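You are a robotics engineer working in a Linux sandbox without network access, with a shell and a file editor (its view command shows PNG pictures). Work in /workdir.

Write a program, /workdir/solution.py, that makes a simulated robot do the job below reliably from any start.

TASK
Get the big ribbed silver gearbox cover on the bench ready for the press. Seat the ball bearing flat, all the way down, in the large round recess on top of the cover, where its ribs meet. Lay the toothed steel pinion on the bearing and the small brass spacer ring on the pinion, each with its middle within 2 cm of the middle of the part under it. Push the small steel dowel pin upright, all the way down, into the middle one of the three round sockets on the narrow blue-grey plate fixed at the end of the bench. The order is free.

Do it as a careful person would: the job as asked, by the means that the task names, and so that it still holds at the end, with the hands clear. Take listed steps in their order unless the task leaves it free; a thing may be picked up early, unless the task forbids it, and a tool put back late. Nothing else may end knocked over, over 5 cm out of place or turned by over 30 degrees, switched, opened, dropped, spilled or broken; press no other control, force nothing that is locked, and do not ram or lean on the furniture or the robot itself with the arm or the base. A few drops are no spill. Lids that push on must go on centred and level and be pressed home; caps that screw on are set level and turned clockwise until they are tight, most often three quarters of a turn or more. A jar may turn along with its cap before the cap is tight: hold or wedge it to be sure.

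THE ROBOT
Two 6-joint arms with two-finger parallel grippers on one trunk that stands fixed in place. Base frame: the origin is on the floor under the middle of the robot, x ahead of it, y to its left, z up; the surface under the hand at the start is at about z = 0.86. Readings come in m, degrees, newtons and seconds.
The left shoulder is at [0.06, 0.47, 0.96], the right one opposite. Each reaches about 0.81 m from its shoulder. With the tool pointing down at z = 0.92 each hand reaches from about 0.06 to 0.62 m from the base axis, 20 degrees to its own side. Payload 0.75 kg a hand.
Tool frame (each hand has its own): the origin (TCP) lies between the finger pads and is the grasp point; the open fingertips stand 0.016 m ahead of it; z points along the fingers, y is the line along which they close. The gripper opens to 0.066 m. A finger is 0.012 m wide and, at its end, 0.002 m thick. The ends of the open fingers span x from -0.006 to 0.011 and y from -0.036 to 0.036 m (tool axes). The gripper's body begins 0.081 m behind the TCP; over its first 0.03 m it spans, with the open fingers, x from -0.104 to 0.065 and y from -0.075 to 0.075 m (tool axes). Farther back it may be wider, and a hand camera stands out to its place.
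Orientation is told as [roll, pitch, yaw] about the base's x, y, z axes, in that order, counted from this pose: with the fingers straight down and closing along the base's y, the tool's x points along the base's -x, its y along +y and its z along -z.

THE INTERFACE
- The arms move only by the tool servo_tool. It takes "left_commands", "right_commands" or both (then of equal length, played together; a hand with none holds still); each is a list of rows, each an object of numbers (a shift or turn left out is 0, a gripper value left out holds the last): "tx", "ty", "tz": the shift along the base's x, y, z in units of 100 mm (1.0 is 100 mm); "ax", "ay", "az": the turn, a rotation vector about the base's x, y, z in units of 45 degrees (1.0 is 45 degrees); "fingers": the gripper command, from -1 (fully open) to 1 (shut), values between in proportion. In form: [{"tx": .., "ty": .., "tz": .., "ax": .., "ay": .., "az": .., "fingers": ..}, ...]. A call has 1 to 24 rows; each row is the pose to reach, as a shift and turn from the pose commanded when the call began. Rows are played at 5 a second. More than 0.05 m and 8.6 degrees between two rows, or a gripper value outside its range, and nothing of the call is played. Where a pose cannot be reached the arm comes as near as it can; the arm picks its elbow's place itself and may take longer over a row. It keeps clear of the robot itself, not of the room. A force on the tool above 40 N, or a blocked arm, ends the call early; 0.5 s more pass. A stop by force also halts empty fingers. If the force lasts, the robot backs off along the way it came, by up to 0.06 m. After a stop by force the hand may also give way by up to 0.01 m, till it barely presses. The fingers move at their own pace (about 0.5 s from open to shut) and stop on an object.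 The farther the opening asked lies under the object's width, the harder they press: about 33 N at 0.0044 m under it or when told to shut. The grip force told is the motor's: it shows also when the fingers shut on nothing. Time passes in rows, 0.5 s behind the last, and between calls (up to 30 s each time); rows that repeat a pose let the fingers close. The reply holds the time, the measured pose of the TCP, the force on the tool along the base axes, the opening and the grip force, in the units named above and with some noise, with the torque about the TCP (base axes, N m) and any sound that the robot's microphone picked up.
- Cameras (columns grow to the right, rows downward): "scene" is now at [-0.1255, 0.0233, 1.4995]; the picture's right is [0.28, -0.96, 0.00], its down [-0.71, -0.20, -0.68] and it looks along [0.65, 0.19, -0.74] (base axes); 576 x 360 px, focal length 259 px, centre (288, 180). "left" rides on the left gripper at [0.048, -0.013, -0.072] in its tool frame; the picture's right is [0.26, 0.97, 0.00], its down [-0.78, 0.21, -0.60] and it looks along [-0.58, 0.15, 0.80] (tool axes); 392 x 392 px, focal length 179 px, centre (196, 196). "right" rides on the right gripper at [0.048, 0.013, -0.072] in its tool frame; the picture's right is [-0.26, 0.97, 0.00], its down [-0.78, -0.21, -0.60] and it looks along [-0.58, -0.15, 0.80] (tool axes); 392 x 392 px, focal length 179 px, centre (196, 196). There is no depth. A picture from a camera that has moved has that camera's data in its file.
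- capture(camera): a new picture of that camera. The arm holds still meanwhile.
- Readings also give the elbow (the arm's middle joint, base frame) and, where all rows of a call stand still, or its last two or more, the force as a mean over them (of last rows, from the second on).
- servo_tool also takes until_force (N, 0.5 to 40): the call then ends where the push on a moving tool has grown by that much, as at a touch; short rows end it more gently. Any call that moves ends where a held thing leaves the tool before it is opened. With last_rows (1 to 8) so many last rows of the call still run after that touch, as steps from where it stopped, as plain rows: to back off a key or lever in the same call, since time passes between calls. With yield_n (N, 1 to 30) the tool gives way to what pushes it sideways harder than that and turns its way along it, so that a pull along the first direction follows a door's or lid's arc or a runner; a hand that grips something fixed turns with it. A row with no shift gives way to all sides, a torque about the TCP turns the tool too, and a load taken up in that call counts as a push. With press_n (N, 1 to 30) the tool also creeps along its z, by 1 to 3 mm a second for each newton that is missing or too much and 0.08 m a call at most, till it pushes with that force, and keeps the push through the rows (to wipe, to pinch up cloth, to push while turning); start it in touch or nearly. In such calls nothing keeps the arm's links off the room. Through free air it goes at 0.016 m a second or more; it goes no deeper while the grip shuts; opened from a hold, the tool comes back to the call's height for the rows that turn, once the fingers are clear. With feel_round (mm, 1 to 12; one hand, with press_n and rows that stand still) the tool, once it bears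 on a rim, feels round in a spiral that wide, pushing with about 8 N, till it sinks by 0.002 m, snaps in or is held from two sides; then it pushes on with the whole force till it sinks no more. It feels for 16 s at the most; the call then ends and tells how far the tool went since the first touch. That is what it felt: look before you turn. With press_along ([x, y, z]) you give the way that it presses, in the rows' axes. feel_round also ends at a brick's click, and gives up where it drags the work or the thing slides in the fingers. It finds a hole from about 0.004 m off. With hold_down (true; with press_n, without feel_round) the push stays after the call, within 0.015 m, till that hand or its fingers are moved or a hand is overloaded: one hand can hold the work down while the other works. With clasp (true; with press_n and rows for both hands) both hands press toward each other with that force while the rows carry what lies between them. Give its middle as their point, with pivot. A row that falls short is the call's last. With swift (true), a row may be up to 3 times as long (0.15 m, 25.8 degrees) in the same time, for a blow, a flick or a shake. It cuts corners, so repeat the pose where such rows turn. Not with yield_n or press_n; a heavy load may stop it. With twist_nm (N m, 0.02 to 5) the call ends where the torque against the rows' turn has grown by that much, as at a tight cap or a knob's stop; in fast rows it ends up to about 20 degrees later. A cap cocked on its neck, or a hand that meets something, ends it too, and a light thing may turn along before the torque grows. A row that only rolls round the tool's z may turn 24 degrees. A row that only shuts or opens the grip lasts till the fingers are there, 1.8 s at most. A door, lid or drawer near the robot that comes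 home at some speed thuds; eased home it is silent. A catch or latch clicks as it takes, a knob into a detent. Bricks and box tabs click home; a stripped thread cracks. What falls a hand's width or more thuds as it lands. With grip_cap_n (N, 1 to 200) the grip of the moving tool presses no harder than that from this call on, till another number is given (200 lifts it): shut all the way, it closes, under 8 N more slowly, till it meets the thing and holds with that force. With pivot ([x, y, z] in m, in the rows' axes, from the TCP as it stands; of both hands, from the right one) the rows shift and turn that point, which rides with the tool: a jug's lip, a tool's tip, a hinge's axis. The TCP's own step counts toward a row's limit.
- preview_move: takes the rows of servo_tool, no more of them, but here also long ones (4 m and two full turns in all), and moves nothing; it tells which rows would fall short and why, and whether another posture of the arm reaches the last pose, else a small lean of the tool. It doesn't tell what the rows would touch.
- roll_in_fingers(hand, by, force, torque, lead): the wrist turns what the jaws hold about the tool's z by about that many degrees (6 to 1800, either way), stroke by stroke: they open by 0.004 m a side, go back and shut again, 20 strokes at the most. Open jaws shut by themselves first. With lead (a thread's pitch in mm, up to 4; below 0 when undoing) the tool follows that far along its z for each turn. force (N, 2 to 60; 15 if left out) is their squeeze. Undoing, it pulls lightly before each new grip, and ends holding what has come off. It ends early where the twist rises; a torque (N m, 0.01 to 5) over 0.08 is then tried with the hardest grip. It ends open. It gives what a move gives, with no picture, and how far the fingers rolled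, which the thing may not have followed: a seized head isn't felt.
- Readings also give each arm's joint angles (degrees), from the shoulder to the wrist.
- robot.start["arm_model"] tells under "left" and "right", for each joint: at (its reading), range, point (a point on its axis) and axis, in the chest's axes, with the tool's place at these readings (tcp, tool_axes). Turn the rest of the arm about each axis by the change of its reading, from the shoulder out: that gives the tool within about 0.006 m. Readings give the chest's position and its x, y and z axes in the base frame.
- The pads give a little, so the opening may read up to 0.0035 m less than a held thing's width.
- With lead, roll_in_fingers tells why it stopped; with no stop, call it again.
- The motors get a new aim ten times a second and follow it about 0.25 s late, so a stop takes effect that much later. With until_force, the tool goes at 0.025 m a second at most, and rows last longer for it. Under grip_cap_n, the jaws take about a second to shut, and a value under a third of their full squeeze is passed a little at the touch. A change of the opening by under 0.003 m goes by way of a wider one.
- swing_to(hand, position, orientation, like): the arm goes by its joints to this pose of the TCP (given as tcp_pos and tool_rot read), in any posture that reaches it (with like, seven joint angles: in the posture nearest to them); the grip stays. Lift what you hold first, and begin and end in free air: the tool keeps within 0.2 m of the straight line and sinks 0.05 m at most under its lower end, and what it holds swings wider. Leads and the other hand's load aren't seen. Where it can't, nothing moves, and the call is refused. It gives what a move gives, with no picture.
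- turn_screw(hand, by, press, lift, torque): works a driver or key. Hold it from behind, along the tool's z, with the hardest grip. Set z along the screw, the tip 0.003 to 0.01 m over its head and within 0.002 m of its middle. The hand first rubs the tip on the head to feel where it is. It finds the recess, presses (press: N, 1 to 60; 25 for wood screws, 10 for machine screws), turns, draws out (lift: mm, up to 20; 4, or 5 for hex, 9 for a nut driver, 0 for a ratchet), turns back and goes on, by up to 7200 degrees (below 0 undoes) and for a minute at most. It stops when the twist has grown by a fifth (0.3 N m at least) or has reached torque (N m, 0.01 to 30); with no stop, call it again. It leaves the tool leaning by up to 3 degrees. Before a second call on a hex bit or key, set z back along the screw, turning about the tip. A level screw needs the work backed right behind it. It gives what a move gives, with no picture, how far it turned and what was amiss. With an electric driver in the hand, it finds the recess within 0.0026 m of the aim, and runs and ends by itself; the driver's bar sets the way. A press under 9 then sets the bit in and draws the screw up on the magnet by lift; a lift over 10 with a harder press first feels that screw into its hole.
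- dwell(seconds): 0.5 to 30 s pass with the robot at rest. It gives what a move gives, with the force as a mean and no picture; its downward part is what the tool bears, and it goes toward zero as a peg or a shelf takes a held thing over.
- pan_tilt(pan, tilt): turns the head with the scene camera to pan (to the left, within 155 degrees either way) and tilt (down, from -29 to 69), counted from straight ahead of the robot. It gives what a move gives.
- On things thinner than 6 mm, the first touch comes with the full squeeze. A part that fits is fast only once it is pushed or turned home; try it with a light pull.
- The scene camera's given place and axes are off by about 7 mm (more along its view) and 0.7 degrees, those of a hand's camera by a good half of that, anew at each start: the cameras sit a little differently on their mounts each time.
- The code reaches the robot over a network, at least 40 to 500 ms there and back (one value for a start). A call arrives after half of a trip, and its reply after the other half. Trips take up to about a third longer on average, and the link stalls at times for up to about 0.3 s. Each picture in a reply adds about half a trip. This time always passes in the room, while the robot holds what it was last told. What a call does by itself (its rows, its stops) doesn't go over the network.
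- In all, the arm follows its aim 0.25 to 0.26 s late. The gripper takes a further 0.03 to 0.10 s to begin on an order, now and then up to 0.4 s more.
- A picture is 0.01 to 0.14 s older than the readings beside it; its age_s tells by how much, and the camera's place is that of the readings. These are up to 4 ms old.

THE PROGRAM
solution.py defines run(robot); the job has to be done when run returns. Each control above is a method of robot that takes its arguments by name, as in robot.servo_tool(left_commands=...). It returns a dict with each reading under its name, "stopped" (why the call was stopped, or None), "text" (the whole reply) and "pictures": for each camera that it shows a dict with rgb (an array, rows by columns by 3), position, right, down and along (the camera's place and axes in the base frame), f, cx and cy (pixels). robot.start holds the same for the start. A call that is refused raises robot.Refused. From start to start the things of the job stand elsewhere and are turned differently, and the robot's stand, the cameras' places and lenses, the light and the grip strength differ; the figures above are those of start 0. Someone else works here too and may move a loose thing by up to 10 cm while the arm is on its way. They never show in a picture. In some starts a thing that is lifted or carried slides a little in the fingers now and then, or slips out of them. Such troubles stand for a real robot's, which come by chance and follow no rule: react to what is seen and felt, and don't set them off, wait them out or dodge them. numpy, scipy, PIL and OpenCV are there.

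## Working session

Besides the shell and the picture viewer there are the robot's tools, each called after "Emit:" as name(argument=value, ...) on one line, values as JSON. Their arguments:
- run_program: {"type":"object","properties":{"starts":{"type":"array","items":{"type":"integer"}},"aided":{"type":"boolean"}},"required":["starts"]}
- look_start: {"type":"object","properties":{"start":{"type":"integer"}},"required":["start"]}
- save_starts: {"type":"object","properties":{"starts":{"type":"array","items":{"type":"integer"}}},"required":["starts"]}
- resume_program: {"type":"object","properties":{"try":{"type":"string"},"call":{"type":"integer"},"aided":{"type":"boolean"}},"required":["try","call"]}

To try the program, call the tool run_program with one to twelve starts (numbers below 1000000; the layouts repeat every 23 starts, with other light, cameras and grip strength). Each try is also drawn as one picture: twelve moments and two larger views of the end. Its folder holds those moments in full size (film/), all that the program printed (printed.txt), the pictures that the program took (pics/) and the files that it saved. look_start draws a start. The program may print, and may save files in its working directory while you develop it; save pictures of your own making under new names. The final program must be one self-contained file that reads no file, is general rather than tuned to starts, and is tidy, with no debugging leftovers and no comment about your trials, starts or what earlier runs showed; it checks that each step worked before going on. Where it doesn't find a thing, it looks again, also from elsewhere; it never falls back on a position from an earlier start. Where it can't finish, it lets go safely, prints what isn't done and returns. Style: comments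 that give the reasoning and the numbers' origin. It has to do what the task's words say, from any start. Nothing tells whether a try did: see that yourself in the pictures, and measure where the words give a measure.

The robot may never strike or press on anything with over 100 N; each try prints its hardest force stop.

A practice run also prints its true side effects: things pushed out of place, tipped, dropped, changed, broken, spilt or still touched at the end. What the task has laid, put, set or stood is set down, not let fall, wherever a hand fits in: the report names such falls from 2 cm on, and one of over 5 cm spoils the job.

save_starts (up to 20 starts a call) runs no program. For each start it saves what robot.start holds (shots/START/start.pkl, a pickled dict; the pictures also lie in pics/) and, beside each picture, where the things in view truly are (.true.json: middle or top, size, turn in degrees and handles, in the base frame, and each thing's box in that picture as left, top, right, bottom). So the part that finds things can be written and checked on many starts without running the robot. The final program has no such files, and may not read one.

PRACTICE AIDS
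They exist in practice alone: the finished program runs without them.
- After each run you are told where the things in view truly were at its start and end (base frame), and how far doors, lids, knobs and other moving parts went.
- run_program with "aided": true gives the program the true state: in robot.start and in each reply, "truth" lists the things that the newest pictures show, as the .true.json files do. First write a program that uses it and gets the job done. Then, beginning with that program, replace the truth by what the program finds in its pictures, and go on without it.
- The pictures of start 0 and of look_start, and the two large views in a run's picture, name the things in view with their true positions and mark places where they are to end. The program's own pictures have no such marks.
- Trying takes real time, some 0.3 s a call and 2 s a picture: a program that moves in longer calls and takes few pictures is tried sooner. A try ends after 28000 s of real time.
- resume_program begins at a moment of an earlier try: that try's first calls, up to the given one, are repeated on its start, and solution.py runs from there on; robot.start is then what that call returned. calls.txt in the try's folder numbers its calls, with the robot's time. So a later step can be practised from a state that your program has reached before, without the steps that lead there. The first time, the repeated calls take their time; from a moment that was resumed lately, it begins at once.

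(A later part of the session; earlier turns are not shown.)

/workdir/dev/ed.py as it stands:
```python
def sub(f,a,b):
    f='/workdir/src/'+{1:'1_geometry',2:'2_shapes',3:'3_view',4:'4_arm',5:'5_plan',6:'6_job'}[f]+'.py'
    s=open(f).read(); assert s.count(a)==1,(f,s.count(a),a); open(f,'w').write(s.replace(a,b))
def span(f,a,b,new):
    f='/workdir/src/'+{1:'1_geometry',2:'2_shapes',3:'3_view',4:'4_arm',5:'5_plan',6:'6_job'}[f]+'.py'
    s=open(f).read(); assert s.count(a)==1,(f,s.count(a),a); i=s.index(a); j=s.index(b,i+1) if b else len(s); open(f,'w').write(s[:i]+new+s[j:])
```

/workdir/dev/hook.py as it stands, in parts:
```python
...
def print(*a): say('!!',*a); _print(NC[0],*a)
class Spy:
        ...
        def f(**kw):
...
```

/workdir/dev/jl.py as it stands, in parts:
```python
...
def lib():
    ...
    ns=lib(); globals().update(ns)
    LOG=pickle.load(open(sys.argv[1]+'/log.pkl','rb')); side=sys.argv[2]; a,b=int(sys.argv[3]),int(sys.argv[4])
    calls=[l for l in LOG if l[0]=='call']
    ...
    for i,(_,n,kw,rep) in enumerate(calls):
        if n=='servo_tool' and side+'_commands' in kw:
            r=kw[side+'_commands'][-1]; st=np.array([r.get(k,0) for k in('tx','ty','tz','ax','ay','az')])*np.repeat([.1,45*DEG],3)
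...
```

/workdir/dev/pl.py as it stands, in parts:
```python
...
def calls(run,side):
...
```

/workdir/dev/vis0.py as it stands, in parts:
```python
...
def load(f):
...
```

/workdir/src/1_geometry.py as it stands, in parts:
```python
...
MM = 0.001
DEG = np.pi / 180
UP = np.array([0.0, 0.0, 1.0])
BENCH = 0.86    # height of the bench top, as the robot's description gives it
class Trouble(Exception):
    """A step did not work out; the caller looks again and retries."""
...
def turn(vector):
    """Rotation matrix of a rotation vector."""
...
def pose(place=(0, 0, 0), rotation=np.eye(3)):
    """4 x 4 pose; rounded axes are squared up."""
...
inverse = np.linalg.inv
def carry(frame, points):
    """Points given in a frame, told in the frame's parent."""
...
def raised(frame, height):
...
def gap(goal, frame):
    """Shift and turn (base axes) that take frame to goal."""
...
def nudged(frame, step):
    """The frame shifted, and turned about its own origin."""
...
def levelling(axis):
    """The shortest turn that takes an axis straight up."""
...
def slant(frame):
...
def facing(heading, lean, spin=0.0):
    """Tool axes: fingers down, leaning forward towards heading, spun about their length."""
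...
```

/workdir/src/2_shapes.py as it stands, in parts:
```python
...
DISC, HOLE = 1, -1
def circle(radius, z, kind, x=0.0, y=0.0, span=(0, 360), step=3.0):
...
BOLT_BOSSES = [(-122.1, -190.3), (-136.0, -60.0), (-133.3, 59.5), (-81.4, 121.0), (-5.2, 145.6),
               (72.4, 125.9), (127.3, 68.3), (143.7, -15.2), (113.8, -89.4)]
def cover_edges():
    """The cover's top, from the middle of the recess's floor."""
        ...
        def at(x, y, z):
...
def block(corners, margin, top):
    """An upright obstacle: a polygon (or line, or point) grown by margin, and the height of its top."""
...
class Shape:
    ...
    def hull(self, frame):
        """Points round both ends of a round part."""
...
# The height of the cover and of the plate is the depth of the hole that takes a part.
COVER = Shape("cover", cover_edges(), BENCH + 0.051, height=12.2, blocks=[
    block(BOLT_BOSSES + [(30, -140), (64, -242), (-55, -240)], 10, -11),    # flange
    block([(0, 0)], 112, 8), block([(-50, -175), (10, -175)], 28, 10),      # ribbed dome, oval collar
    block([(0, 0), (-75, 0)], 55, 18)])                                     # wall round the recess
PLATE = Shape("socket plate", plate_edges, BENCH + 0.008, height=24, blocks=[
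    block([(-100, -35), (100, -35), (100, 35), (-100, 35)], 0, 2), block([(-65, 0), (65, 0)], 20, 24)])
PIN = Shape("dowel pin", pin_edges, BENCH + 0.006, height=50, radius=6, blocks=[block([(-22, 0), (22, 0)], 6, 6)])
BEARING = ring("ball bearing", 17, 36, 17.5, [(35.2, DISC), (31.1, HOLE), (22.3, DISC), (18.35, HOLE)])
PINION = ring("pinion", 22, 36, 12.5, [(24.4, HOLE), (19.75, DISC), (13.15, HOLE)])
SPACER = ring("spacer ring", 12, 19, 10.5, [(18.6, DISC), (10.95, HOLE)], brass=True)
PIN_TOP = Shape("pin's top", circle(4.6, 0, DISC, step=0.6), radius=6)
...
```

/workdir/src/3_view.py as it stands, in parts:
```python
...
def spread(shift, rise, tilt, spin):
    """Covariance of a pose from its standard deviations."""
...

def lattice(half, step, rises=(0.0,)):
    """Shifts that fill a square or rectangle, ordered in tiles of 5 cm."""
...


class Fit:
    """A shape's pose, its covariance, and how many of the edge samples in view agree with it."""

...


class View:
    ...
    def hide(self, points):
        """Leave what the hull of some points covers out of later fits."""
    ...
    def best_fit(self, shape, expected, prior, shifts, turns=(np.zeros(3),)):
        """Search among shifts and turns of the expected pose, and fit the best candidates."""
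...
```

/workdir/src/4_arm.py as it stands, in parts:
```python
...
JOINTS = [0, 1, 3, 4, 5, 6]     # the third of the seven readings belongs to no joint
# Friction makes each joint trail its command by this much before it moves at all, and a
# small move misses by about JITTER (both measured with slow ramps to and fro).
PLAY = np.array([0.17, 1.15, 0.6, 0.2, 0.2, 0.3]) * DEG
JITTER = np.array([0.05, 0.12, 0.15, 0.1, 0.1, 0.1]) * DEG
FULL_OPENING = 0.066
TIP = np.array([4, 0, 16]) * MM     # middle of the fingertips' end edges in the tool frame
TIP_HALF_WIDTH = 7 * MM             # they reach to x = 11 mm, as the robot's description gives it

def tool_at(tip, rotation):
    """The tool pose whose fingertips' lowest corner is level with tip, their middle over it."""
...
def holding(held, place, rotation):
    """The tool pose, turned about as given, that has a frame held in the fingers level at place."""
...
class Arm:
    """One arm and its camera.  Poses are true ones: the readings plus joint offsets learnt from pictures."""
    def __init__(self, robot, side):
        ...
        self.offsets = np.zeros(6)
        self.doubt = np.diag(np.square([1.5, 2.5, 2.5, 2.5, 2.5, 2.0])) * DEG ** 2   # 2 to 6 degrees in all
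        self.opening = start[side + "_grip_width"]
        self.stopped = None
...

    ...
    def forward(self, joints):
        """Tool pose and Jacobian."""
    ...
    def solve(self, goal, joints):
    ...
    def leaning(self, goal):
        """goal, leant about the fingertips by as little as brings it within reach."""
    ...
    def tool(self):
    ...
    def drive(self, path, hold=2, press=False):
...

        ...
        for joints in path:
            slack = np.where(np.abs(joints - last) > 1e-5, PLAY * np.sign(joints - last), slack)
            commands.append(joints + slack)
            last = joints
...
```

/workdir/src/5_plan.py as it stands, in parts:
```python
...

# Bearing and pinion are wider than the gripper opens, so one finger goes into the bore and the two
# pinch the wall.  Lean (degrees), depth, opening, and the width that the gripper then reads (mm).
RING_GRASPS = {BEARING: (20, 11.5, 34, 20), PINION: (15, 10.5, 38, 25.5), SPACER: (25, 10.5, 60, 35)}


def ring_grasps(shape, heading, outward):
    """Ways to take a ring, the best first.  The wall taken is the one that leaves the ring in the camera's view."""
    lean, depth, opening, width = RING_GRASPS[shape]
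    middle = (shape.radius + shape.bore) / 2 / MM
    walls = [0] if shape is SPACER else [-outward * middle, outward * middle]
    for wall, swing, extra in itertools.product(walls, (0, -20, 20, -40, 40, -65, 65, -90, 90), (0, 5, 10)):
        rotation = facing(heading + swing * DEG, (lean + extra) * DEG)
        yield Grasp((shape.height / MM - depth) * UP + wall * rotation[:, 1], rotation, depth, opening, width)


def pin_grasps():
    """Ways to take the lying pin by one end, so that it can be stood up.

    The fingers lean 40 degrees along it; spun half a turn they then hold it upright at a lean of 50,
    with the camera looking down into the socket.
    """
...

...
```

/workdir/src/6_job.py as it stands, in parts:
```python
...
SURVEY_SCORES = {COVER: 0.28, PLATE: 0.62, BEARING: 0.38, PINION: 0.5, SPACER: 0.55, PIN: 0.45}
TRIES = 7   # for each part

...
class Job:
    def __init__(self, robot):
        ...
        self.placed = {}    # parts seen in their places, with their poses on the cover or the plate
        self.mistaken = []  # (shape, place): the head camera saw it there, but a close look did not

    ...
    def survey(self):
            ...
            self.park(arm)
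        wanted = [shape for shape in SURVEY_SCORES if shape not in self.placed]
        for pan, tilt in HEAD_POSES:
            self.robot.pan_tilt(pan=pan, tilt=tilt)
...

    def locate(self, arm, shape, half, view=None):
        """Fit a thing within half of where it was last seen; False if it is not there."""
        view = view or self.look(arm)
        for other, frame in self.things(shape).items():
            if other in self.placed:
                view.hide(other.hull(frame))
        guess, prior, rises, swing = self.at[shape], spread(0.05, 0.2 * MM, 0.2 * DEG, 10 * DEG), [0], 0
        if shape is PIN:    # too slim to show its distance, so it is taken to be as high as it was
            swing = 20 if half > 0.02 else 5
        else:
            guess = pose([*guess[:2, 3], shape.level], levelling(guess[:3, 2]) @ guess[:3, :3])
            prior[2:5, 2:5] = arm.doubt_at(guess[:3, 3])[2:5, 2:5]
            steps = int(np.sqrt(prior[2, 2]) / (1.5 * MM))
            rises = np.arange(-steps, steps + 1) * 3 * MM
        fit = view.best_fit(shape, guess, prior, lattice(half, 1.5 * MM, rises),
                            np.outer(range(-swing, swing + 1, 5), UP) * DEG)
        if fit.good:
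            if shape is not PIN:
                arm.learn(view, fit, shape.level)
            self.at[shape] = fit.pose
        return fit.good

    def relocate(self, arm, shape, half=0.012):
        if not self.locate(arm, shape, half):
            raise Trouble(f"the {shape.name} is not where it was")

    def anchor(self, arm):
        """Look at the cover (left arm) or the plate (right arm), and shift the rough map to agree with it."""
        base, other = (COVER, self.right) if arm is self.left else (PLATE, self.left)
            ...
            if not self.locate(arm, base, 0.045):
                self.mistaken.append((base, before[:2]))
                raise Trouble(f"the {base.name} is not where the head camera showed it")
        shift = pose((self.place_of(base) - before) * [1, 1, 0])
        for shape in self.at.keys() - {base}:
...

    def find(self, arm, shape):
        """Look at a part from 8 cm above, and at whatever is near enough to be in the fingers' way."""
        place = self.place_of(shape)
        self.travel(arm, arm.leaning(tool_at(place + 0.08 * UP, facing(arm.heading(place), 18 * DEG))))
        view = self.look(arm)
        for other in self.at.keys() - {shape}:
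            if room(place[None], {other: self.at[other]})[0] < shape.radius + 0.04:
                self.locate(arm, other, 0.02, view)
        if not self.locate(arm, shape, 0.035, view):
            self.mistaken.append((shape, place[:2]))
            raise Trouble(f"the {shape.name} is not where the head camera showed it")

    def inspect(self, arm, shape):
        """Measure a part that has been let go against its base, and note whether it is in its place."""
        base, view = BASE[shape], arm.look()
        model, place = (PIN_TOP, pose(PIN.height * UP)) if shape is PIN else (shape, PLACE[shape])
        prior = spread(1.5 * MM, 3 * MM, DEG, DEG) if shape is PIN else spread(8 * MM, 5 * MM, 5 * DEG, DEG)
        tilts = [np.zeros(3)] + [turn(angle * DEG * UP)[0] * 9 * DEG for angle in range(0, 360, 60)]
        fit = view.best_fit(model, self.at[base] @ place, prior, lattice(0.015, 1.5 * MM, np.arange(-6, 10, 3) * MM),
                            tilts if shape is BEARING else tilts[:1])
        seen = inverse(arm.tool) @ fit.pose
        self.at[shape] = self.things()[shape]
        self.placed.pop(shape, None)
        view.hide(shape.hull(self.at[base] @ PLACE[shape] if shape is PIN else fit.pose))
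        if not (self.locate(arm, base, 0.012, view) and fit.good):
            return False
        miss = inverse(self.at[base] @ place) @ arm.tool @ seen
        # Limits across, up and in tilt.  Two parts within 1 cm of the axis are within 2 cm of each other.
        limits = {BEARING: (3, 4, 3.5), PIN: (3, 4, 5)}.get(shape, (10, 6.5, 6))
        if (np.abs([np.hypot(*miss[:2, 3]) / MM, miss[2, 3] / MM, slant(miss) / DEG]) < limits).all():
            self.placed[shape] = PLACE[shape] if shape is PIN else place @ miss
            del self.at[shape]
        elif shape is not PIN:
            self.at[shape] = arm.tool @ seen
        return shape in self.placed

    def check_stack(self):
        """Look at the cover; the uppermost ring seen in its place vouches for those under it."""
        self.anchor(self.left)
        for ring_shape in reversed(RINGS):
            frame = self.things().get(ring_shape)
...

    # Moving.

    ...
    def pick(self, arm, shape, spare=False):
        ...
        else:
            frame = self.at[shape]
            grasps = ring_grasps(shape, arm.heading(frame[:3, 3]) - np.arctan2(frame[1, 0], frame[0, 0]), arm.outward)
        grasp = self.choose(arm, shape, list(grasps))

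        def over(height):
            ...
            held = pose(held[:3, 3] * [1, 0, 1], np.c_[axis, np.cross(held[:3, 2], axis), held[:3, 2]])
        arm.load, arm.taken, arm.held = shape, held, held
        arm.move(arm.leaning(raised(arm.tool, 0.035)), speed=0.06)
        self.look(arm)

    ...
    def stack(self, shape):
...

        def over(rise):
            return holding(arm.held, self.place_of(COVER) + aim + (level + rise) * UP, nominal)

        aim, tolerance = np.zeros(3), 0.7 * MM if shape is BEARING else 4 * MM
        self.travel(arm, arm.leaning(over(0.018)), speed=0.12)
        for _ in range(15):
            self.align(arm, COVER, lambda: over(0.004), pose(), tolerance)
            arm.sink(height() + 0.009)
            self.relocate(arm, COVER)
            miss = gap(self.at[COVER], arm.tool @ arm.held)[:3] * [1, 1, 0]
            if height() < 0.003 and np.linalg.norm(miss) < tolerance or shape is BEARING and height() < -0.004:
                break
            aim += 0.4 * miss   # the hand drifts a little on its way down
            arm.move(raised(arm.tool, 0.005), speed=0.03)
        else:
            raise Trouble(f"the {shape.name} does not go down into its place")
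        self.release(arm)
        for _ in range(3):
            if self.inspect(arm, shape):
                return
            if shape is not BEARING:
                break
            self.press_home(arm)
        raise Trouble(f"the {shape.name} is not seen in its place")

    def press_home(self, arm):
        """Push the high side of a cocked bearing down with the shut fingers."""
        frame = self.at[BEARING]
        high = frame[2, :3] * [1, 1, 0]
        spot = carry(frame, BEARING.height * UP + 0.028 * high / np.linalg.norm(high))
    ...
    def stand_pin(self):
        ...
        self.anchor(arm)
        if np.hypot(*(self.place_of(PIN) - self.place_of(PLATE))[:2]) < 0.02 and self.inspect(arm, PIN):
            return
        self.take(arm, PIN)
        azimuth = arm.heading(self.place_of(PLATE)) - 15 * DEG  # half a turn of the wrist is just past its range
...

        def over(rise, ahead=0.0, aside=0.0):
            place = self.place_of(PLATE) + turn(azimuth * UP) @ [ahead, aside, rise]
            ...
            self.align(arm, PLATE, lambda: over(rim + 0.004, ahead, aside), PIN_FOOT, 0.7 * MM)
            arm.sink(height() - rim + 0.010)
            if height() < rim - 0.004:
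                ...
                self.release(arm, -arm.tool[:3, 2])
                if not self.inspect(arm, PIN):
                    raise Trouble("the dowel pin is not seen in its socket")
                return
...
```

```bash
cd /workdir/dev; cat > ov.py <<'E'
from jl import *
import glob
globals().update(lib())
runs=[r for a in sys.argv[1:] for r in sorted(glob.glob('../runs/'+a))]
for run in runs:
    LOG=pickle.load(open(run+'/log.pkl','rb')); calls=[l for l in LOG if l[0]=='call']
    class Rb: start=calls[0][3]
    for side in('left','right'):
        A=Arm(Rb,side); cmd=A.command.copy(); qc=A.joints.copy(); last=A.joints.copy(); dirn=np.zeros(6); data=[]
        for i,(_,n,kw,rep) in enumerate(calls):
            if n=='servo_tool' and side+'_commands' in kw:
                rows=kw[side+'_commands']; r=rows[-1]; st=np.array([r.get(k,0) for k in('tx','ty','tz','ax','ay','az')])*np.repeat([.1,45*DEG],3)
                cmd=nudged(cmd,st); q=A.solve(cmd,qc); A.read(rep)
                if rep['stopped']: cmd=A.forward(A.joints)[0]; q=A.joints.copy()
                if q is None: q=A.joints.copy()
                dc=(q-qc)/DEG; dq=(A.joints-last)/DEG
                mv=np.abs(dc)>.1
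                if len(rows)==6 and 'tx' in r and np.abs(dc).max()<3:
                    reach=np.hypot(*(A.tool[:2,3]-A.shoulder[:2]))
                    for j in np.nonzero(mv)[0]: data.append((j,reach,np.sign(dc[j])!=dirn[j],np.sign(dc[j])*(dq[j]-dc[j]),abs(dc[j])))
                dirn[mv]=np.sign(dc[mv]); qc=q; last=A.joints.copy()
        d=np.array(data)
        if len(d)<5: continue
        for lo,hi in((0,.48),(.48,1)):
            s=''
            for j in range(6):
                for rev in(1,0):
                    e=d[(d[:,0]==j)&(d[:,1]>lo)&(d[:,1]<hi)&(d[:,2]==rev),3]
                    s+=('%5.2f(%2d)'%(np.median(e),len(e)) if len(e) else '    -    ')+(' |' if not rev else '')
            print(run[-9:],side[0],'near' if lo==0 else 'far ',s)
E
python3 ov.py '022*' '024*'
```

```text
22_start0 l near     -        -     |    -        -     |    -        -     |    -        -     |    -        -     |    -        -     |
22_start0 l far   0.06( 2)    -     |-0.17( 2) 0.02(10) |    -    -0.11( 1) | 0.32( 9) 0.15( 5) |-0.01( 6)-0.01(10) | 0.33( 7) 0.03(10) |
22_start0 r near     -        -     |    -        -     |    -        -     |    -        -     |    -        -     |    -        -     |
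22_start0 r far   0.03( 3)-0.01( 8) |-0.27(30)-0.06(49) | 0.02( 7)-0.26(18) | 0.07(60) 0.16(38) | 0.04(67) 0.07(30) | 0.08(83)-0.10(56) |
2_start13 l near     -        -     |    -     0.03( 1) |    -    -0.22( 2) | 0.09( 1) 0.25( 2) | 0.06( 1) 0.05( 2) | 0.11( 1)-0.13( 1) |
2_start13 l far      -        -     |-0.15( 4)-0.14( 5) |    -    -0.19( 3) | 0.20( 8)    -     | 0.04( 4) 0.03( 8) | 0.24(10)-0.08( 5) |
2_start13 r near     -        -     |    -        -     |    -        -     |    -        -     |    -        -     |    -        -     |
2_start13 r far  -0.05( 3)-0.14(10) |-0.13(12) 0.02(14) |-0.06( 5)-0.21(11) |-0.05(93) 0.30(52) | 0.08(27) 0.09(19) |-0.05(80) 0.08(62) |
22_start3 l near     -        -     |    -     0.12( 3) |    -    -0.18( 2) |-0.03( 1)-0.11( 1) |-0.04( 1) 0.13( 2) |-0.32( 2) 0.68( 1) |
22_start3 l far      -        -     |-0.16( 2) 0.05( 1) |    -    -0.23( 1) |-0.13( 1)-0.05( 2) |    -     0.11( 2) |-0.07( 4)    -     |
22_start3 r near     -        -     |    -        -     |    -        -     |    -        -     |    -        -     |    -        -     |
22_start3 r far  -0.13(18)-0.08(90) |-0.18(72)-0.11(122) | 0.14(27)-0.16(104) | 0.06(445) 0.09(232) | 0.12(279) 0.13(107) | 0.06(544)-0.02(315) |
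22_start7 l near  0.23( 5)-0.16( 1) | 0.54( 9) 0.09( 6) |    -        -     |-0.06( 3)-0.14( 2) |-0.04( 2) 0.05( 6) |-0.19( 3)-0.06( 7) |
22_start7 l far  -0.01( 1)    -     |-0.20( 1)-0.12( 2) |-0.26( 1) 0.09( 1) | 0.19( 1)-0.04( 4) |-0.05( 4) 0.11( 7) | 0.32( 4)-0.15( 4) |
22_start7 r near     -        -     |    -        -     |    -        -     |    -        -     |    -        -     |    -        -     |
22_start7 r far   0.01( 1)    -     | 0.18( 3)-0.19( 1) |    -        -     | 0.53( 4) 0.07( 3) | 0.10( 1)-0.13( 2) | 0.64( 4) 0.12( 3) |
24_start0 l near     -        -     | 0.28( 6) 0.05( 2) |    -        -     | 0.26( 6) 0.25( 1) | 0.28( 6) 0.29( 2) | 0.29( 6)    -     |
24_start0 l far      -        -     |-0.16( 5)-0.10( 3) | 0.28( 1)    -     | 0.30( 7)-0.00( 4) | 0.04( 3) 0.11( 4) | 0.40( 3) 0.02( 8) |
24_start0 r near     -        -     |    -        -     |    -        -     |    -        -     |    -        -     |    -        -     |
24_start0 r far      -        -     |-0.17( 1) 0.03( 2) |    -     0.18( 1) | 0.75( 3) 0.07( 3) |-0.05( 2)-0.01( 3) | 0.42( 5) 0.29( 3) |
4_start13 l near  0.01( 2) 0.20( 1) | 0.43( 4)-0.06(10) |    -        -     |-0.01( 8) 0.20( 5) |-0.02( 4) 0.20(11) | 0.17( 9) 0.14( 8) |
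4_start13 l far      -        -     |-0.08( 1)-0.12( 5) |    -        -     | 0.32(13)    -     |-0.12( 2) 0.10( 1) | 0.25(12)-0.02( 5) |
4_start13 r near     -        -     |    -        -     |    -        -     |    -        -     |    -        -     |    -        -     |
4_start13 r far      -        -     |-0.50( 1) 0.11( 2) |    -        -     |-0.42( 1) 0.06( 4) | 0.09( 1)-0.02( 3) |-0.22( 3) 0.77( 3) |
24_start3 l near -0.21( 1)-0.00( 2) |    -    -0.13(12) |    -        -     | 0.33( 9) 0.12( 5) | 0.10( 5)-0.03( 7) | 0.23(10) 0.05( 5) |
24_start3 l far   0.10( 1)-0.02( 1) |-0.30( 3)-0.11( 2) | 0.57( 1)-0.13( 1) | 0.14( 7)-0.02( 1) | 0.09( 2) 0.29( 3) | 0.12( 5)    -     |
24_start3 r near     -        -     |    -        -     |    -        -     |    -        -     |    -        -     |    -        -     |
24_start3 r far   0.05( 1)    -     |-0.33( 3) 0.03( 3) |    -     0.30( 2) |-0.08( 4) 0.22( 5) |    -     0.12( 3) |-0.06( 5) 0.07( 4) |
24_start7 l near  0.13( 1) 0.23( 2) | 0.21( 1)-0.21( 6) |    -        -     | 0.09( 5)    -     | 0.35( 1) 0.05( 4) | 0.05( 5) 0.25( 3) |
24_start7 l far      -        -     |-0.06( 1) 0.01( 3) |    -    -0.14( 1) | 0.27( 1) 0.26( 3) | 0.17( 1) 0.04( 3) | 0.40( 3) 0.24( 2) |
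24_start7 r near     -        -     |    -        -     |    -        -     |    -        -     |    -        -     |    -        -     |
24_start7 r far      -    -0.07( 1) | 0.12( 2)-0.25( 3) |    -        -     | 0.50( 3)-0.15( 3) |    -    -0.06( 4) | 0.27( 3)-0.22( 3) |
```

```bash
cd /workdir/dev; cat lay.py; python3 lay.py | cut -c1-200 | head -40; python3 - <<'E'
import json
d=json.load(open('/workdir/shots/0/pics/000_scene.true.json')) if __import__('os').path.exists('/workdir/shots/0/pics/000_scene.true.json') else None
print(d if d is None else json.dumps(d)[:2500])
E
ls /workdir/shots/0 /workdir/shots/0/pics
```

```text
from pt import *
def fits(run,name):
    LOG=pickle.load(open(run+'/log.pkl','rb')); pic=None
    for l in LOG:
        if l[0]=='call' and l[1]=='capture': pic=list(l[3]['pictures'].values())[0]
        if l[0]=='fit' and l[1].startswith(name):
            v=View(pic,l[7]); v.hidden=np.unpackbits(l[6])[:392*392].reshape(392,392)>0; v.rgb=pic['rgb']; yield l,v
if __name__=='__main__':
  for k in (0,.25,.5,1):
    o=[]
    for l,v in fits('runs/015_start2','spacer'):
        v.layers['brass']=v.layers['grey']+k*v.layers['brass']
        f=v.fit(SPACER,l[7]@l[3],spread(3*MM,3*MM,4*DEG,4*DEG),(5,3,2,2,1.5)); o.append('%.2f %s'%(f.share,np.round((inverse(l[7])@f.pose)[:3,3]/MM,1)))
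    print(k,*o[:1],*o[3:],sep='|')
{"time_s": 0.0, "things": [{"name": "ball bearing", "centre": [0.365, 0.076, 0.868], "size": [0.072, 0.072, 0.017], "yaw": -93.0, "tilt": 0, "foot_top_z": [0.86, 0.877], "box": [305, 195, 329, 217]}, {"name": "cover bearing seat", "top": [0.57, 0.22, 0.911], "size": [0.073, 0.073], "yaw": -44.0}, {"name": "steel pinion", "centre": [0.34, 0.35, 0.871], "size": [0.072, 0.072, 0.022], "yaw": 103.0, "tilt": 0, "foot_top_z": [0.86, 0.882], "box": [219, 181, 243, 202]}, {"name": "twelve millimetre brass spacer", "centre": [0.277, -0.049, 0.866], "size": [0.038, 0.038, 0.012], "yaw": 42.0, "tilt": 0, "foot_top_z": [0.86, 0.872], "box": [348, 235, 362, 249]}, {"name": "dowel pin", "centre": [0.445, -0.06, 0.866], "size": [0.012, 0.012, 0.05], "yaw": -90.0, "tilt": 90, "foot_top_z": [0.86, 0.872], "box": [362, 190, 367, 204]}, {"name": "middle dowel socket", "top": [0.63, -0.15, 0.868], "size": [0.014, 0.014], "yaw": -90.0}, {"name": "gearbox cover", "centre": [0.575, 0.171, 0.895], "size": [0.415, 0.307, 0.07], "yaw": -90.0, "tilt": 0, "foot_top_z": [0.86, 0.93], "box": [248, 122, 361, 194]}, {"name": "upper bench drawer", "centre": [0.439, 0.147, 0.713], "handles": [[0.23, 0.145, 0.75]], "moves": "slides", "axis": [-1.0, 0.0, 0.0], "now": 0.0, "shut_open": [0.0, 0.38], "box": [200, 217, 384, 284]}, {"name": "sponge", "centre": [0.45, 0.55, 0.876], "corners": [[0.48, 0.505, 0.863], [0.48, 0.595, 0.863], [0.42, 0.595, 0.863], [0.42, 0.505, 0.889]], "top_z": 0.892, "box": [177, 145, 210, 167]}]}
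/workdir/shots/0:
pics
start.pkl

/workdir/shots/0/pics:
000_left.json
000_left.png
000_left.true.json
000_right.json
000_right.png
000_right.true.json
000_scene.json
000_scene.png
000_scene.true.jsonTraceback (most recent call last):
  File "/workdir/dev/lay.py", line 11, in <module>
    for l,v in fits('runs/015_start2','spacer'):
               ~~~~^^^^^^^^^^^^^^^^^^^^^^^^^^^^
  File "/workdir/dev/lay.py", line 3, in fits
    LOG=pickle.load(open(run+'/log.pkl','rb')); pic=None
                    ~~~~^^^^^^^^^^^^^^^^^^^^^
FileNotFoundError: [Errno 2] No such file or directory: 'runs/015_start2/log.pkl'
```

View /workdir/runs/024_start0/pics/024_scene.png

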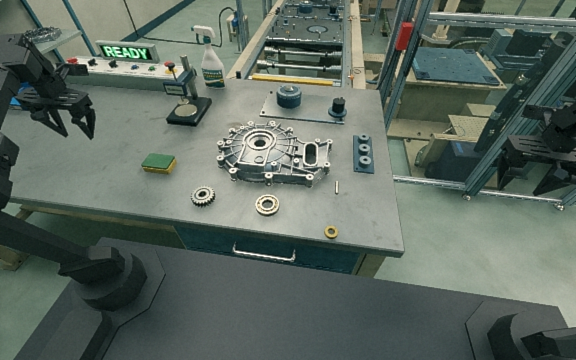

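```bash
cd /workdir; python3 - <<'E'
import json,numpy as np
names=set()
for s in range(23):
    d={t['name']:t for t in json.load(open(f'shots/{s}/pics/000_scene.true.json'))['things']}; names|=set(d)
    seat=np.array(d['cover bearing seat']['top'])
    f=lambda n:np.round((np.array(d[n].get('centre',d[n].get('top')))-seat)[:2]*1e3).astype(int) if n in d else None
    print(s,seat[:2],d['gearbox cover']['yaw'],*[f(n) for n in('ball bearing','steel pinion','twelve millimetre brass spacer','dowel pin','middle dowel socket','sponge')],d.get('dowel pin',{}).get('yaw'))
print(names)
E
```

```text
0 [0.57 0.22] -90.0 [-205 -144] [-230  130] [-293 -269] [-125 -280] [  60 -370] [-120  330] -90.0
1 [0.57 0.22] -90.0 [-248    0] [-232  148] [-271 -181] [-125 -280] [  60 -370] [-120  330] -90.0
2 [0.57 0.22] -90.0 [-217  -14] [-243  155] [-208 -186] [-125 -280] [  60 -370] None -90.0
3 [0.57 0.27] -90.0 [-243  -11] [-221  132] [-211 -137] [-125 -280] [  60 -370] None -90.0
4 [0.57 0.22] -90.0 [-232  -92] [-242  103] [-202 -214] [-125 -280] [  60 -370] [-120  330] -90.0
5 [0.57 0.22] -90.0 [-290  -49] [-248   57] [-252 -268] [-125 -280] [  60 -370] None -90.0
6 [0.57 0.22] -90.0 [-254  -72] [-214  142] [-297 -200] [-125 -280] [  60 -370] [-120  330] -90.0
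7 [0.52 0.17] -90.0 [-229  -40] [-246   94] [-274 -244] [-125 -280] [  60 -370] None -90.0
8 [0.57 0.22] -90.0 [-271  -42] [-223  190] [-195 -216] [-125 -280] [  60 -370] None -90.0
9 [0.57 0.22] -90.0 [-289  -16] [-257  169] [-218 -307] [-125 -280] [  60 -370] None -90.0
10 [0.57 0.22] -90.0 [-254  -22] [-203  115] [-265 -247] [-125 -280] [  60 -370] [-120  330] -90.0
11 [0.57 0.22] -90.0 [-207  -60] [-237  154] [-299 -163] [-125 -280] [  60 -370] [-120  330] -90.0
12 [0.57 0.22] -90.0 [-262  -58] [-252  184] [-249 -154] [-125 -280] [  60 -370] None -90.0
13 [0.52 0.17] -90.0 [-214  -97] [-249   63] [-305  -83] [-125 -280] [  60 -370] [-120  330] -90.0
14 [0.57 0.22] -90.0 [-254   -8] [-225  106] [-287 -152] [-125 -280] [  60 -370] None -90.0
15 [0.57 0.22] -90.0 [-234 -140] [-252  191] [-229 -254] [-125 -280] [  60 -370] [-120  330] -90.0
16 [0.57 0.22] -90.0 [-285  -55] [-268  107] [-263 -331] [-125 -280] [  60 -370] None -90.0
17 [0.57 0.22] -90.0 [-232  -52] [-239  193] [-273 -292] [-125 -280] [  60 -370] None -90.0
18 [0.57 0.22] -90.0 [-270 -100] [-243  116] [-212 -221] [-125 -280] [  60 -370] None -90.0
19 [0.52 0.22] -90.0 [-287 -110] [-241  127] [-239 -310] [-125 -280] [  60 -370] [-120  330] -90.0
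20 [0.57 0.22] -90.0 [-235  -47] [-214   73] [-255 -226] [-125 -280] [  60 -370] None -90.0
21 [0.57 0.22] -90.0 [-215  -20] [-269   90] [-255 -138] [-125 -280] [  60 -370] [-120  330] -90.0
22 [0.52 0.22] -90.0 [-211  -15] [-230  117] [-283 -182] [-125 -280] [  60 -370] [-120  330] -90.0
{'middle dowel socket', 'sponge', 'ball bearing', 'twelve millimetre brass spacer', 'upper bench drawer', 'steel pinion', 'gearbox cover', 'dowel pin', 'cover bearing seat'}
```

```bash
cd /workdir/dev; cat > an.py <<'E'
# robustness of the first look at cover / plate against joint offsets
from jl import *
import glob,time
globals().update(lib())
rng=np.random.default_rng(1)
class Rb:
    Refused=Exception
def cases(pattern,name,side):
    for run in sorted(glob.glob('../runs/'+pattern)):
        LOG=pickle.load(open(run+'/log.pkl','rb')); Rb.start=LOG[0][3]; rep=None
        for l in LOG:
            if l[0]=='call' and l[1]=='servo_tool': rep=l[3]
            if l[0]=='call' and l[1]=='capture': pic=l[3]
            if l[0]=='fit' and l[1]==name and l[4]>.85 and l[5]>300:
                yield run,LOG[0][3],rep,pic,l[3]; break
N=int(sys.argv[2])
for shape,side in((COVER,'left'),(PLATE,'right')):
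  for run,start,rep,pic,rel in cases(sys.argv[1],shape.name,side):
    Rb.start=start; Rb.capture=staticmethod(lambda camera:pic)
    job=Job(Rb); arm=getattr(job,side); arm.calibrate(start['pictures'][side]); arm.read(rep); d0=arm.doubt.copy()
    v=arm.look(); f=Fit(v.camera@rel,np.eye(6)*1e-9,100,100); arm.learn(v,f,shape.level); arm.learn(v,f,shape.level); off=arm.offsets.copy(); true=f.pose
    res=[]; t=time.time()
    for k in range(N):
        arm.doubt=d0.copy(); arm.offsets=off+np.clip(rng.normal(size=6),-2.2,2.2)*np.array([1,1.5,1.5,3,3,2.5])*DEG
        job.at={shape:nudged(true,np.r_[rng.normal(size=2)*.007,0,0,0,rng.normal()*1.5*DEG])}
        v=arm.look(); ok=job.locate(arm,shape,.045,v); e=gap(inverse(v.camera)@job.at[shape],rel)
        res.append('.' if ok and np.abs(e/np.repeat([2*MM,DEG],3)).max()<1 else 'W' if ok else 'n')
    print(shape.name[:5],run[-11:],''.join(res),'%.1f s'%((time.time()-t)/N),flush=True)
E
python3 an.py '024*' 20
```

```text
cover /024_start0 ..n.......nW.n...W.. 0.9 s
cover 024_start13 ............n....W.n 0.8 s
cover /024_start3 .n...n............n. 0.9 s
cover /024_start7 .....nn........nWn.W 0.9 s
socke /024_start0 .................... 1.2 s
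socke 024_start13 .................... 1.0 s
socke /024_start3 .................... 1.1 s
socke /024_start7 .................... 1.0 s
```

```bash
cd /workdir/dev; python3 - <<'E'
from ed import *
span(6,"    def locate(self, arm, shape, half, view=None):","    def relocate(",'''    def locate(self, arm, shape, half, view=None):
        """Fit a thing within half of where it was last seen; False if it is not there."""
        view = view or self.look(arm)
        for other, frame in self.things(shape).items():
            if other in self.placed:
                view.hide(other.hull(frame))
        guess, prior = self.at[shape], spread(0.05, 0.2 * MM, 0.2 * DEG, 10 * DEG)
        rises, turns = [0], [np.zeros(3)]
        flat = shape is not PIN and shape not in self.askew
        if flat:    # it is sought as high and as aslant as the doubt about the arm's pose allows
            guess = pose([*guess[:2, 3], shape.level], levelling(guess[:3, 2]) @ guess[:3, :3])
            prior[2:5, 2:5] = arm.doubt_at(guess[:3, 3])[2:5, 2:5]
            rises = ladder(2 * np.sqrt(prior[2, 2]), 3 * MM)
            if shape not in RINGS and half > 0.02:
                tilts = [ladder(1.5 * np.sqrt(prior[k, k]), 4 * DEG) for k in (3, 4)]
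                turns = list(itertools.product(*tilts, ladder(7 * DEG, 3 * DEG)))
        elif shape is PIN:  # too slim to show its distance, so it is taken to be as high as it was
            turns = np.outer(ladder(21 if half > 0.02 else 6, 5), UP) * DEG
        else:
            prior, rises = spread(8 * MM, 3 * MM, 3 * DEG, DEG), ladder(7 * MM, 3 * MM)
        fit = view.best_fit(shape, guess, prior, lattice(half, (1.5 if len(turns) < 10 else 3) * MM, rises), turns)
        if fit.good:
            if flat:
                arm.learn(view, fit, shape.level)
            self.at[shape] = fit.pose
        return fit.good

''')
sub(6,"        self.mistaken = []","        self.askew = set()  # rings last seen lying on something else than the bench, but not in their places\n        self.mistaken = []")
span(3,"def lattice(","class Fit:",'''def ladder(half, step):
    """Even steps from 0 to either side, as far as half."""
    return np.arange(-(half // step), half // step + 1) * step


def lattice(half, step, rises=(0.0,)):
    """Shifts that fill a square or rectangle, ordered in tiles of 5 cm."""
    sides = [ladder(h, step) for h in np.broadcast_to(half, 2)]
    shifts = np.stack(np.meshgrid(*sides, rises), -1).reshape(-1, 3)
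    return shifts[np.lexsort(np.floor(shifts[:, :2].T / 0.05))]


''')
E
python3 an.py '024*' 20
```

```text
cover /024_start0 .............n...... 8.5 s
cover 024_start13 .................... 8.2 s
cover /024_start3 ..................n. 8.8 s
Still running in the background as job /tmp/bash_jobs.1000/f6de8c1af018 (pid 5152).
```

```bash
cat /tmp/bash_jobs.1000/f6de8c1af018/stdout /tmp/bash_jobs.1000/f6de8c1af018/stderr; ls /tmp/bash_jobs.1000/f6de8c1af018; cd /workdir; grep -n "askew\|ladder" src/*.py | cut -c1-150
```

```text
cover /024_start0 .............n...... 8.5 s
cover 024_start13 .................... 8.2 s
cover /024_start3 ..................n. 8.8 s
cover /024_start7 .............n...... 9.1 s
socke /024_start0 .................... 11.2 s
socke 024_start13 .................... 11.1 s
socke /024_start3 .................... 12.7 s
socke /024_start7 .................... 10.4 s
pid
rc
stderr
stdout
waiter
src/3_view.py:17:def ladder(half, step):
src/3_view.py:24:    sides = [ladder(h, step) for h in np.broadcast_to(half, 2)]
src/6_job.py:29:        self.askew = set()  # rings last seen lying on something else than the bench, but not in their places
src/6_job.py:113:        flat = shape is not PIN and shape not in self.askew
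src/6_job.py:117:            rises = ladder(2 * np.sqrt(prior[2, 2]), 3 * MM)
src/6_job.py:119:                tilts = [ladder(1.5 * np.sqrt(prior[k, k]), 4 * DEG) for k in (3, 4)]
src/6_job.py:120:                turns = list(itertools.product(*tilts, ladder(7 * DEG, 3 * DEG)))
src/6_job.py:122:            turns = np.outer(ladder(21 if half > 0.02 else 6, 5), UP) * DEG
src/6_job.py:124:            prior, rises = spread(8 * MM, 3 * MM, 3 * DEG, DEG), ladder(7 * MM, 3 * MM)
```

```bash
cd /workdir/dev; python3 - <<'E'
from ed import *
# --- arm
span(4,"# Friction makes each joint trail","FULL_OPENING =",'''# Friction makes each joint trail its command by this much before it moves at all, and a
# small move misses by about JITTER (both measured with small steps to and fro).
PLAY = np.array([0.17, 0.48, 0.6, 0.09, 0.17, 0.18]) * DEG
PLAY_PER_METRE = np.array([0, 1.3, 0, 0, 0, 0]) * DEG   # the shoulder's grows with its load, so with the reach
JITTER = np.array([0.05, 0.12, 0.15, 0.1, 0.1, 0.1]) * DEG
FIRST_DOUBT = np.diag(np.square([1.5, 2.5, 2.5, 2.5, 2.5, 2.0])) * DEG ** 2   # of the readings: 2 to 6 degrees in all
''')
sub(4,"        self.doubt = np.diag(np.square([1.5, 2.5, 2.5, 2.5, 2.5, 2.0])) * DEG ** 2   # 2 to 6 degrees in all\n","        self.doubt = FIRST_DOUBT                    # covariance of the offsets\n")
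sub(4,"""            slack = np.where(np.abs(joints - last) > 1e-5, PLAY * np.sign(joints - last), slack)
""","""            play = PLAY + PLAY_PER_METRE * np.hypot(*(self.forward(joints)[0][:3, 3] - self.shoulder)[:2])
            slack = np.where(np.abs(joints - last) > 1e-5, play * np.sign(joints - last), slack)
""")
# --- shapes
span(2,"COVER = Shape(","PLATE = Shape(",'''WALL = [(-122, -43), *(circle(55.3, 0, DISC, span=(-140, 140), step=20)[:, :2] / MM), (-122, 43), (-122, -43)]
COVER = Shape("cover", cover_edges(), BENCH + 0.051, height=12.2, blocks=[
    block(BOLT_BOSSES + [(30, -140), (64, -242), (-55, -240)], 10, -11),    # flange
    block([(0, 0)], 112, 8), block([(-50, -175), (10, -175)], 28, 10),      # ribbed dome, oval collar
    block([(0, 0)], 43, 12.2), block(WALL + WALL[::-1], 6, 18)])            # rim; there and back, WALL stays hollow
''')
# --- plan
span(5,"# Bearing and pinion are wider","def pin_grasps",'''# Bearing and pinion are wider than the gripper opens, so one finger goes into the bore and the two
# pinch the wall.  Lean (degrees), opening, and the width that the gripper then reads (mm).
RING_GRASPS = {BEARING: (20, 34, 20), PINION: (15, 38, 25.5), SPACER: (25, 60, 35)}
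# A depth of 10.5 mm keeps the tips off what the spacer lies on, and lets the bearing go 6 mm into the
# recess before a finger meets the rim.  The lesser depth is for a bearing that sticks low in the recess.
RING_DEPTHS = (10.5, 7)


def ring_grasps(shape, heading, outward):
    """Ways to take a ring, the best first.  The wall taken is the one that leaves the ring in the camera's view."""
    lean, opening, width = RING_GRASPS[shape]
    middle = (shape.radius + shape.bore) / 2 / MM
    walls = [0] if shape is SPACER else [-outward * middle, outward * middle]
    swings = (0, -20, 20, -40, 40, -65, 65, -90, 90)
    for depth, wall, swing, extra in itertools.product(RING_DEPTHS, walls, swings, (0, 5, 10)):
        rotation = facing(heading + swing * DEG, (lean + extra) * DEG)
        yield Grasp((shape.height / MM - depth) * UP + wall * rotation[:, 1], rotation, depth, opening, width)


''')
E
sed -n '/^def ring_grasps/,$p' ../src/5_plan.py | head -5; python3 -c "
from pt import *
print(np.round(np.array(WALL),0).tolist())"
```

```text
def ring_grasps(shape, heading, outward):
    """Ways to take a ring, the best first.  The wall taken is the one that leaves the ring in the camera's view."""
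    lean, opening, width = RING_GRASPS[shape]
    middle = (shape.radius + shape.bore) / 2 / MM
    walls = [0] if shape is SPACER else [-outward * middle, outward * middle]
[[-122.0, -43.0], [-35.0, -43.0], [-17.0, -53.0], [4.0, -55.0], [24.0, -50.0], [40.0, -38.0], [51.0, -20.0], [55.0, 0.0], [51.0, 20.0], [40.0, 38.0], [24.0, 50.0], [4.0, 55.0], [-17.0, 53.0], [-35.0, 43.0], [-122.0, 43.0], [-122.0, -43.0]]
```

```bash
cd /workdir/dev; python3 - <<'E'
from ed import *
span(5,"# A depth of 10.5 mm keeps","def pin_grasps",'''

def ring_grasps(shape, heading, outward, spare):
    """Ways to take a ring, the best first.  The wall taken is the one that leaves the ring in the camera's view."""
    lean, opening, width = RING_GRASPS[shape]
    # 10.5 mm deep, the tips stay off what the spacer lies on, and the bearing goes 6 mm into the recess
    # before a finger meets the rim.  Just to move a ring out of a tight spot, less will do.
    depth = 7 if spare else 10.5
    middle = (shape.radius + shape.bore) / 2 / MM
    walls = [0] if shape is SPACER else [-outward * middle, outward * middle]
    for wall, swing, extra in itertools.product(walls, (0, -20, 20, -40, 40, -65, 65, -90, 90), (0, 5, 10)):
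        rotation = facing(heading + swing * DEG, (lean + extra) * DEG)
        yield Grasp((shape.height / MM - depth) * UP + wall * rotation[:, 1], rotation, depth, opening, width)


''')
sub(6,"""            frame = self.at[shape]
            grasps = ring_grasps(shape, arm.heading(frame[:3, 3]) - np.arctan2(frame[1, 0], frame[0, 0]), arm.outward)
""","""            frame = self.at[shape]
            heading = arm.heading(frame[:3, 3]) - np.arctan2(frame[1, 0], frame[0, 0])
            grasps = ring_grasps(shape, heading, arm.outward, spare)
""")
sub(6,"if shape not in self.placed]\n        for pan","if shape not in self.placed and shape not in self.askew]\n        for pan")
sub(6,"""                self.mistaken.append((base, before[:2]))
""","""                self.mistaken.append((base, before[:2]))
                arm.doubt = 2 * FIRST_DOUBT     # or the readings are worse than was thought
""")
span(6,"    def find(self, arm, shape):","    # Moving.",'''    def find(self, arm, shape):
        """Look at a part from 8 cm above, and at whatever is near enough to be in the fingers' way."""
        place = self.place_of(shape)
        tips = place + np.outer(np.arange(0.08, 0.2, 0.01), UP)
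        tip = tips[np.argmax(room(tips, self.things(shape)) > 0.05)]
        self.travel(arm, arm.leaning(tool_at(tip, facing(arm.heading(place), 18 * DEG))))
        view = self.look(arm)
        for other in self.at.keys() - {shape}:
            if room(place[None], {other: self.at[other]})[0] < shape.radius + 0.04:
                self.locate(arm, other, 0.02, view)
        if not (self.locate(arm, shape, 0.035, view) or shape in RINGS and self.locate_askew(shape, view)):
            self.mistaken.append((shape, place[:2]))
            self.askew.discard(shape)
            raise Trouble(f"the {shape.name} is not where it was last seen")

    def locate_askew(self, shape, view):
        """Look for a ring that may have come to lie on or against another thing."""
        guess = pose([*self.place_of(shape)[:2], BENCH])
        shifts = lattice(0.06, 2 * MM, np.arange(0, 0.1, 0.005))
        # It lies on the bench or on something: its middle is never farther from that than its radius.
        middles = carry(guess, shifts)
        shifts = shifts[(room(middles, self.things(shape)) < 0.4 * shape.radius) | (shifts[:, 2] < 0.4 * shape.radius)]
        fit = view.best_fit(shape, guess, spread(0.05, 0.05, 20 * DEG, DEG), shifts, tilts(12, 24))
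        if fit.share < 0.6 or not fit.good:
            return False
        self.at[shape] = fit.pose
        self.askew.add(shape)
        return True

    def inspect(self, arm, shape):
        """Measure a part that has been let go against its base, and note whether it is in its place.

        Returns whether it was seen there at all.
        """
        base, view = BASE[shape], arm.look()
        model, place = (PIN_TOP, pose(PIN.height * UP)) if shape is PIN else (shape, PLACE[shape])
        prior = spread(1.5 * MM, 3 * MM, DEG, DEG) if shape is PIN else spread(8 * MM, 5 * MM, 5 * DEG, DEG)
        shifts = lattice(0.015 if shape is PIN else 0.03, 1.5 * MM, np.arange(-6, 10, 3) * MM)
        fit = view.best_fit(model, self.at[base] @ place, prior, shifts, tilts(9) if shape is BEARING else tilts())
        seen = inverse(arm.tool) @ fit.pose
        view.hide(shape.hull(fit.pose if fit.good and shape is not PIN else self.at[base] @ PLACE[shape]))
        self.at[shape] = self.things()[shape]
        self.placed.pop(shape, None)
        if not self.locate(arm, base, 0.012, view):
            raise Trouble(f"the {base.name} is not where it was")
        if not fit.good:
            return False
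        miss = inverse(self.at[base] @ place) @ arm.tool @ seen
        # Limits across, up and in tilt.  Two parts within 1 cm of the axis are within 2 cm of each other.
        limits = {BEARING: (3, 4, 3.5), PIN: (3, 4, 5)}.get(shape, (10, 6.5, 6))
        if (np.abs([np.hypot(*miss[:2, 3]) / MM, miss[2, 3] / MM, slant(miss) / DEG]) < limits).all():
            self.placed[shape] = PLACE[shape] if shape is PIN else place @ miss
            self.askew.discard(shape)
            del self.at[shape]
        elif shape is not PIN:
            self.at[shape] = arm.tool @ seen
            self.askew.add(shape)
        return True

    def check_stack(self):
        """Look at the cover; the uppermost ring seen there vouches for those under it."""
        self.anchor(self.left)
        for shape in reversed(RINGS):
            frame = self.things().get(shape)
            if frame is not None and np.hypot(*gap(frame, self.at[COVER])[:2]) < 0.06:
                if self.inspect(self.left, shape):
                    return

''')
sub(3,"class Fit:",'''def tilts(*degrees):
    """Rotation vectors: no turn, and tilts by each of these angles to six sides."""
    return [np.zeros(3)] + [turn(side * DEG * UP)[0] * angle * DEG for angle in degrees for side in range(0, 360, 60)]


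class Fit:''')
sub(6,"""                tilts = [ladder(1.5 * np.sqrt(prior[k, k]), 4 * DEG) for k in (3, 4)]
                turns = list(itertools.product(*tilts, ladder(7 * DEG, 3 * DEG)))""","""                slants = [ladder(1.5 * np.sqrt(prior[k, k]), 4 * DEG) for k in (3, 4)]
                turns = list(itertools.product(*slants, ladder(7 * DEG, 3 * DEG)))""")
sub(6,"        arm.load, arm.taken, arm.held = shape, held, held\n","        arm.load, arm.taken, arm.held = shape, held, held\n        self.askew.discard(shape)\n")
span(6,"        aim, tolerance = np.zeros(3)","    def press_home",'''        aim, tolerance = np.zeros(3), 0.7 * MM if shape is BEARING else 4 * MM
        self.travel(arm, arm.leaning(over(0.018)), speed=0.12)
        # Let go on the rim, the bearing tips and jams, so it is tried straight down, lightly, till it is
        # 3 mm in.  The camera may be off by as much as the bearing's play, so the aim also goes round a little.
        for count, dither in enumerate(0.6 * MM * AIMS):
            self.align(arm, COVER, lambda: pose(dither) @ over(0.004), pose(), tolerance)
            arm.sink(height() + 0.009)
            self.relocate(arm, COVER)
            miss = gap(self.at[COVER], arm.tool @ arm.held)[:3] * [1, 1, 0]
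            centred = height() < 0.003 and np.linalg.norm(miss) < tolerance
            if (height() < -0.003 or centred and count > 10) if shape is BEARING else centred:
                break
            aim += 0.4 * (dither - miss)    # the hand drifts a little on its way down
            arm.move(raised(arm.tool, 0.005), speed=0.03)
        else:
            raise Trouble(f"the {shape.name} does not go down into its place")
        self.release(arm)
        self.inspect(arm, shape)
        for _ in range(2):  # cocked by 9 degrees or more, the bearing hangs on the rim and has to be taken again
            if shape is BEARING and shape in self.askew and slant(self.at[shape]) < 9 * DEG:
                self.press_home(arm)
                self.inspect(arm, shape)
        if shape not in self.placed:
            raise Trouble(f"the {shape.name} is not seen in its place")

''')
sub(6,"TRIES = 7 ","""# Where to aim a part that has not gone into its hole at once, in steps of about its play.
AIMS = np.array([(0, 0, 0), (0, 0, 0), (1, 0, 0), (-1, 0, 0), (0, 1, 0), (0, -1, 0), (2, 0, 0), (-2, 0, 0)] * 2)
TRIES = 7 """)
span(6,"        def over(rise, ahead=0.0, aside=0.0):","            arm.sink(height() - rim + 0.010)",'''        def over(rise):
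            return holding(arm.held @ PIN_FOOT, self.place_of(PLATE) + rise * UP, nominal)

        # Rubbing round on the rim would swing the pin in the fingers, so it is tried straight down, lightly.
        rim, top = PLATE.height, None
        for dither in MM * AIMS @ turn(azimuth * UP).T:
            if top is None or np.linalg.norm(self.pin_top(arm) - top) > 0.4 * MM:
                # The pin's foot cannot be told from the dark hole, so it is measured over the bare bench,
                # on the plate's side towards the cover.
                across = self.at[PLATE][:3, 1] * np.sign(self.at[PLATE][1, 1])
                self.travel(arm, arm.leaning(pose(0.06 * across) @ over(rim + 0.02)), speed=0.12)
                self.measure_load(arm, arm.look())
                top = self.pin_top(arm)
                self.travel(arm, arm.leaning(over(rim + 0.018)), speed=0.06)
            self.align(arm, PLATE, lambda: pose(dither) @ over(rim + 0.004), PIN_FOOT, 0.7 * MM)
''')
sub(6,"""        if np.hypot(*(self.place_of(PIN) - self.place_of(PLATE))[:2]) < 0.02 and self.inspect(arm, PIN):
            return
""","""        if np.hypot(*(self.place_of(PIN) - self.place_of(PLATE))[:2]) < 0.02:   # it may be in already
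            self.inspect(arm, PIN)
            if PIN in self.placed:
                return
""")
sub(6,"""                if not self.inspect(arm, PIN):
""","""                self.inspect(arm, PIN)
                if PIN not in self.placed:
""")
E
grep -n "aim" ../src/6_job.py
```

```text
12:# Where to aim a part that has not gone into its hole at once, in steps of about its play.
376:            return holding(arm.held, self.place_of(COVER) + aim + (level + rise) * UP, nominal)
378:        aim, tolerance = np.zeros(3), 0.7 * MM if shape is BEARING else 4 * MM
381:        # 3 mm in.  The camera may be off by as much as the bearing's play, so the aim also goes round a little.
390:            aim += 0.4 * (dither - miss)    # the hand drifts a little on its way down
```

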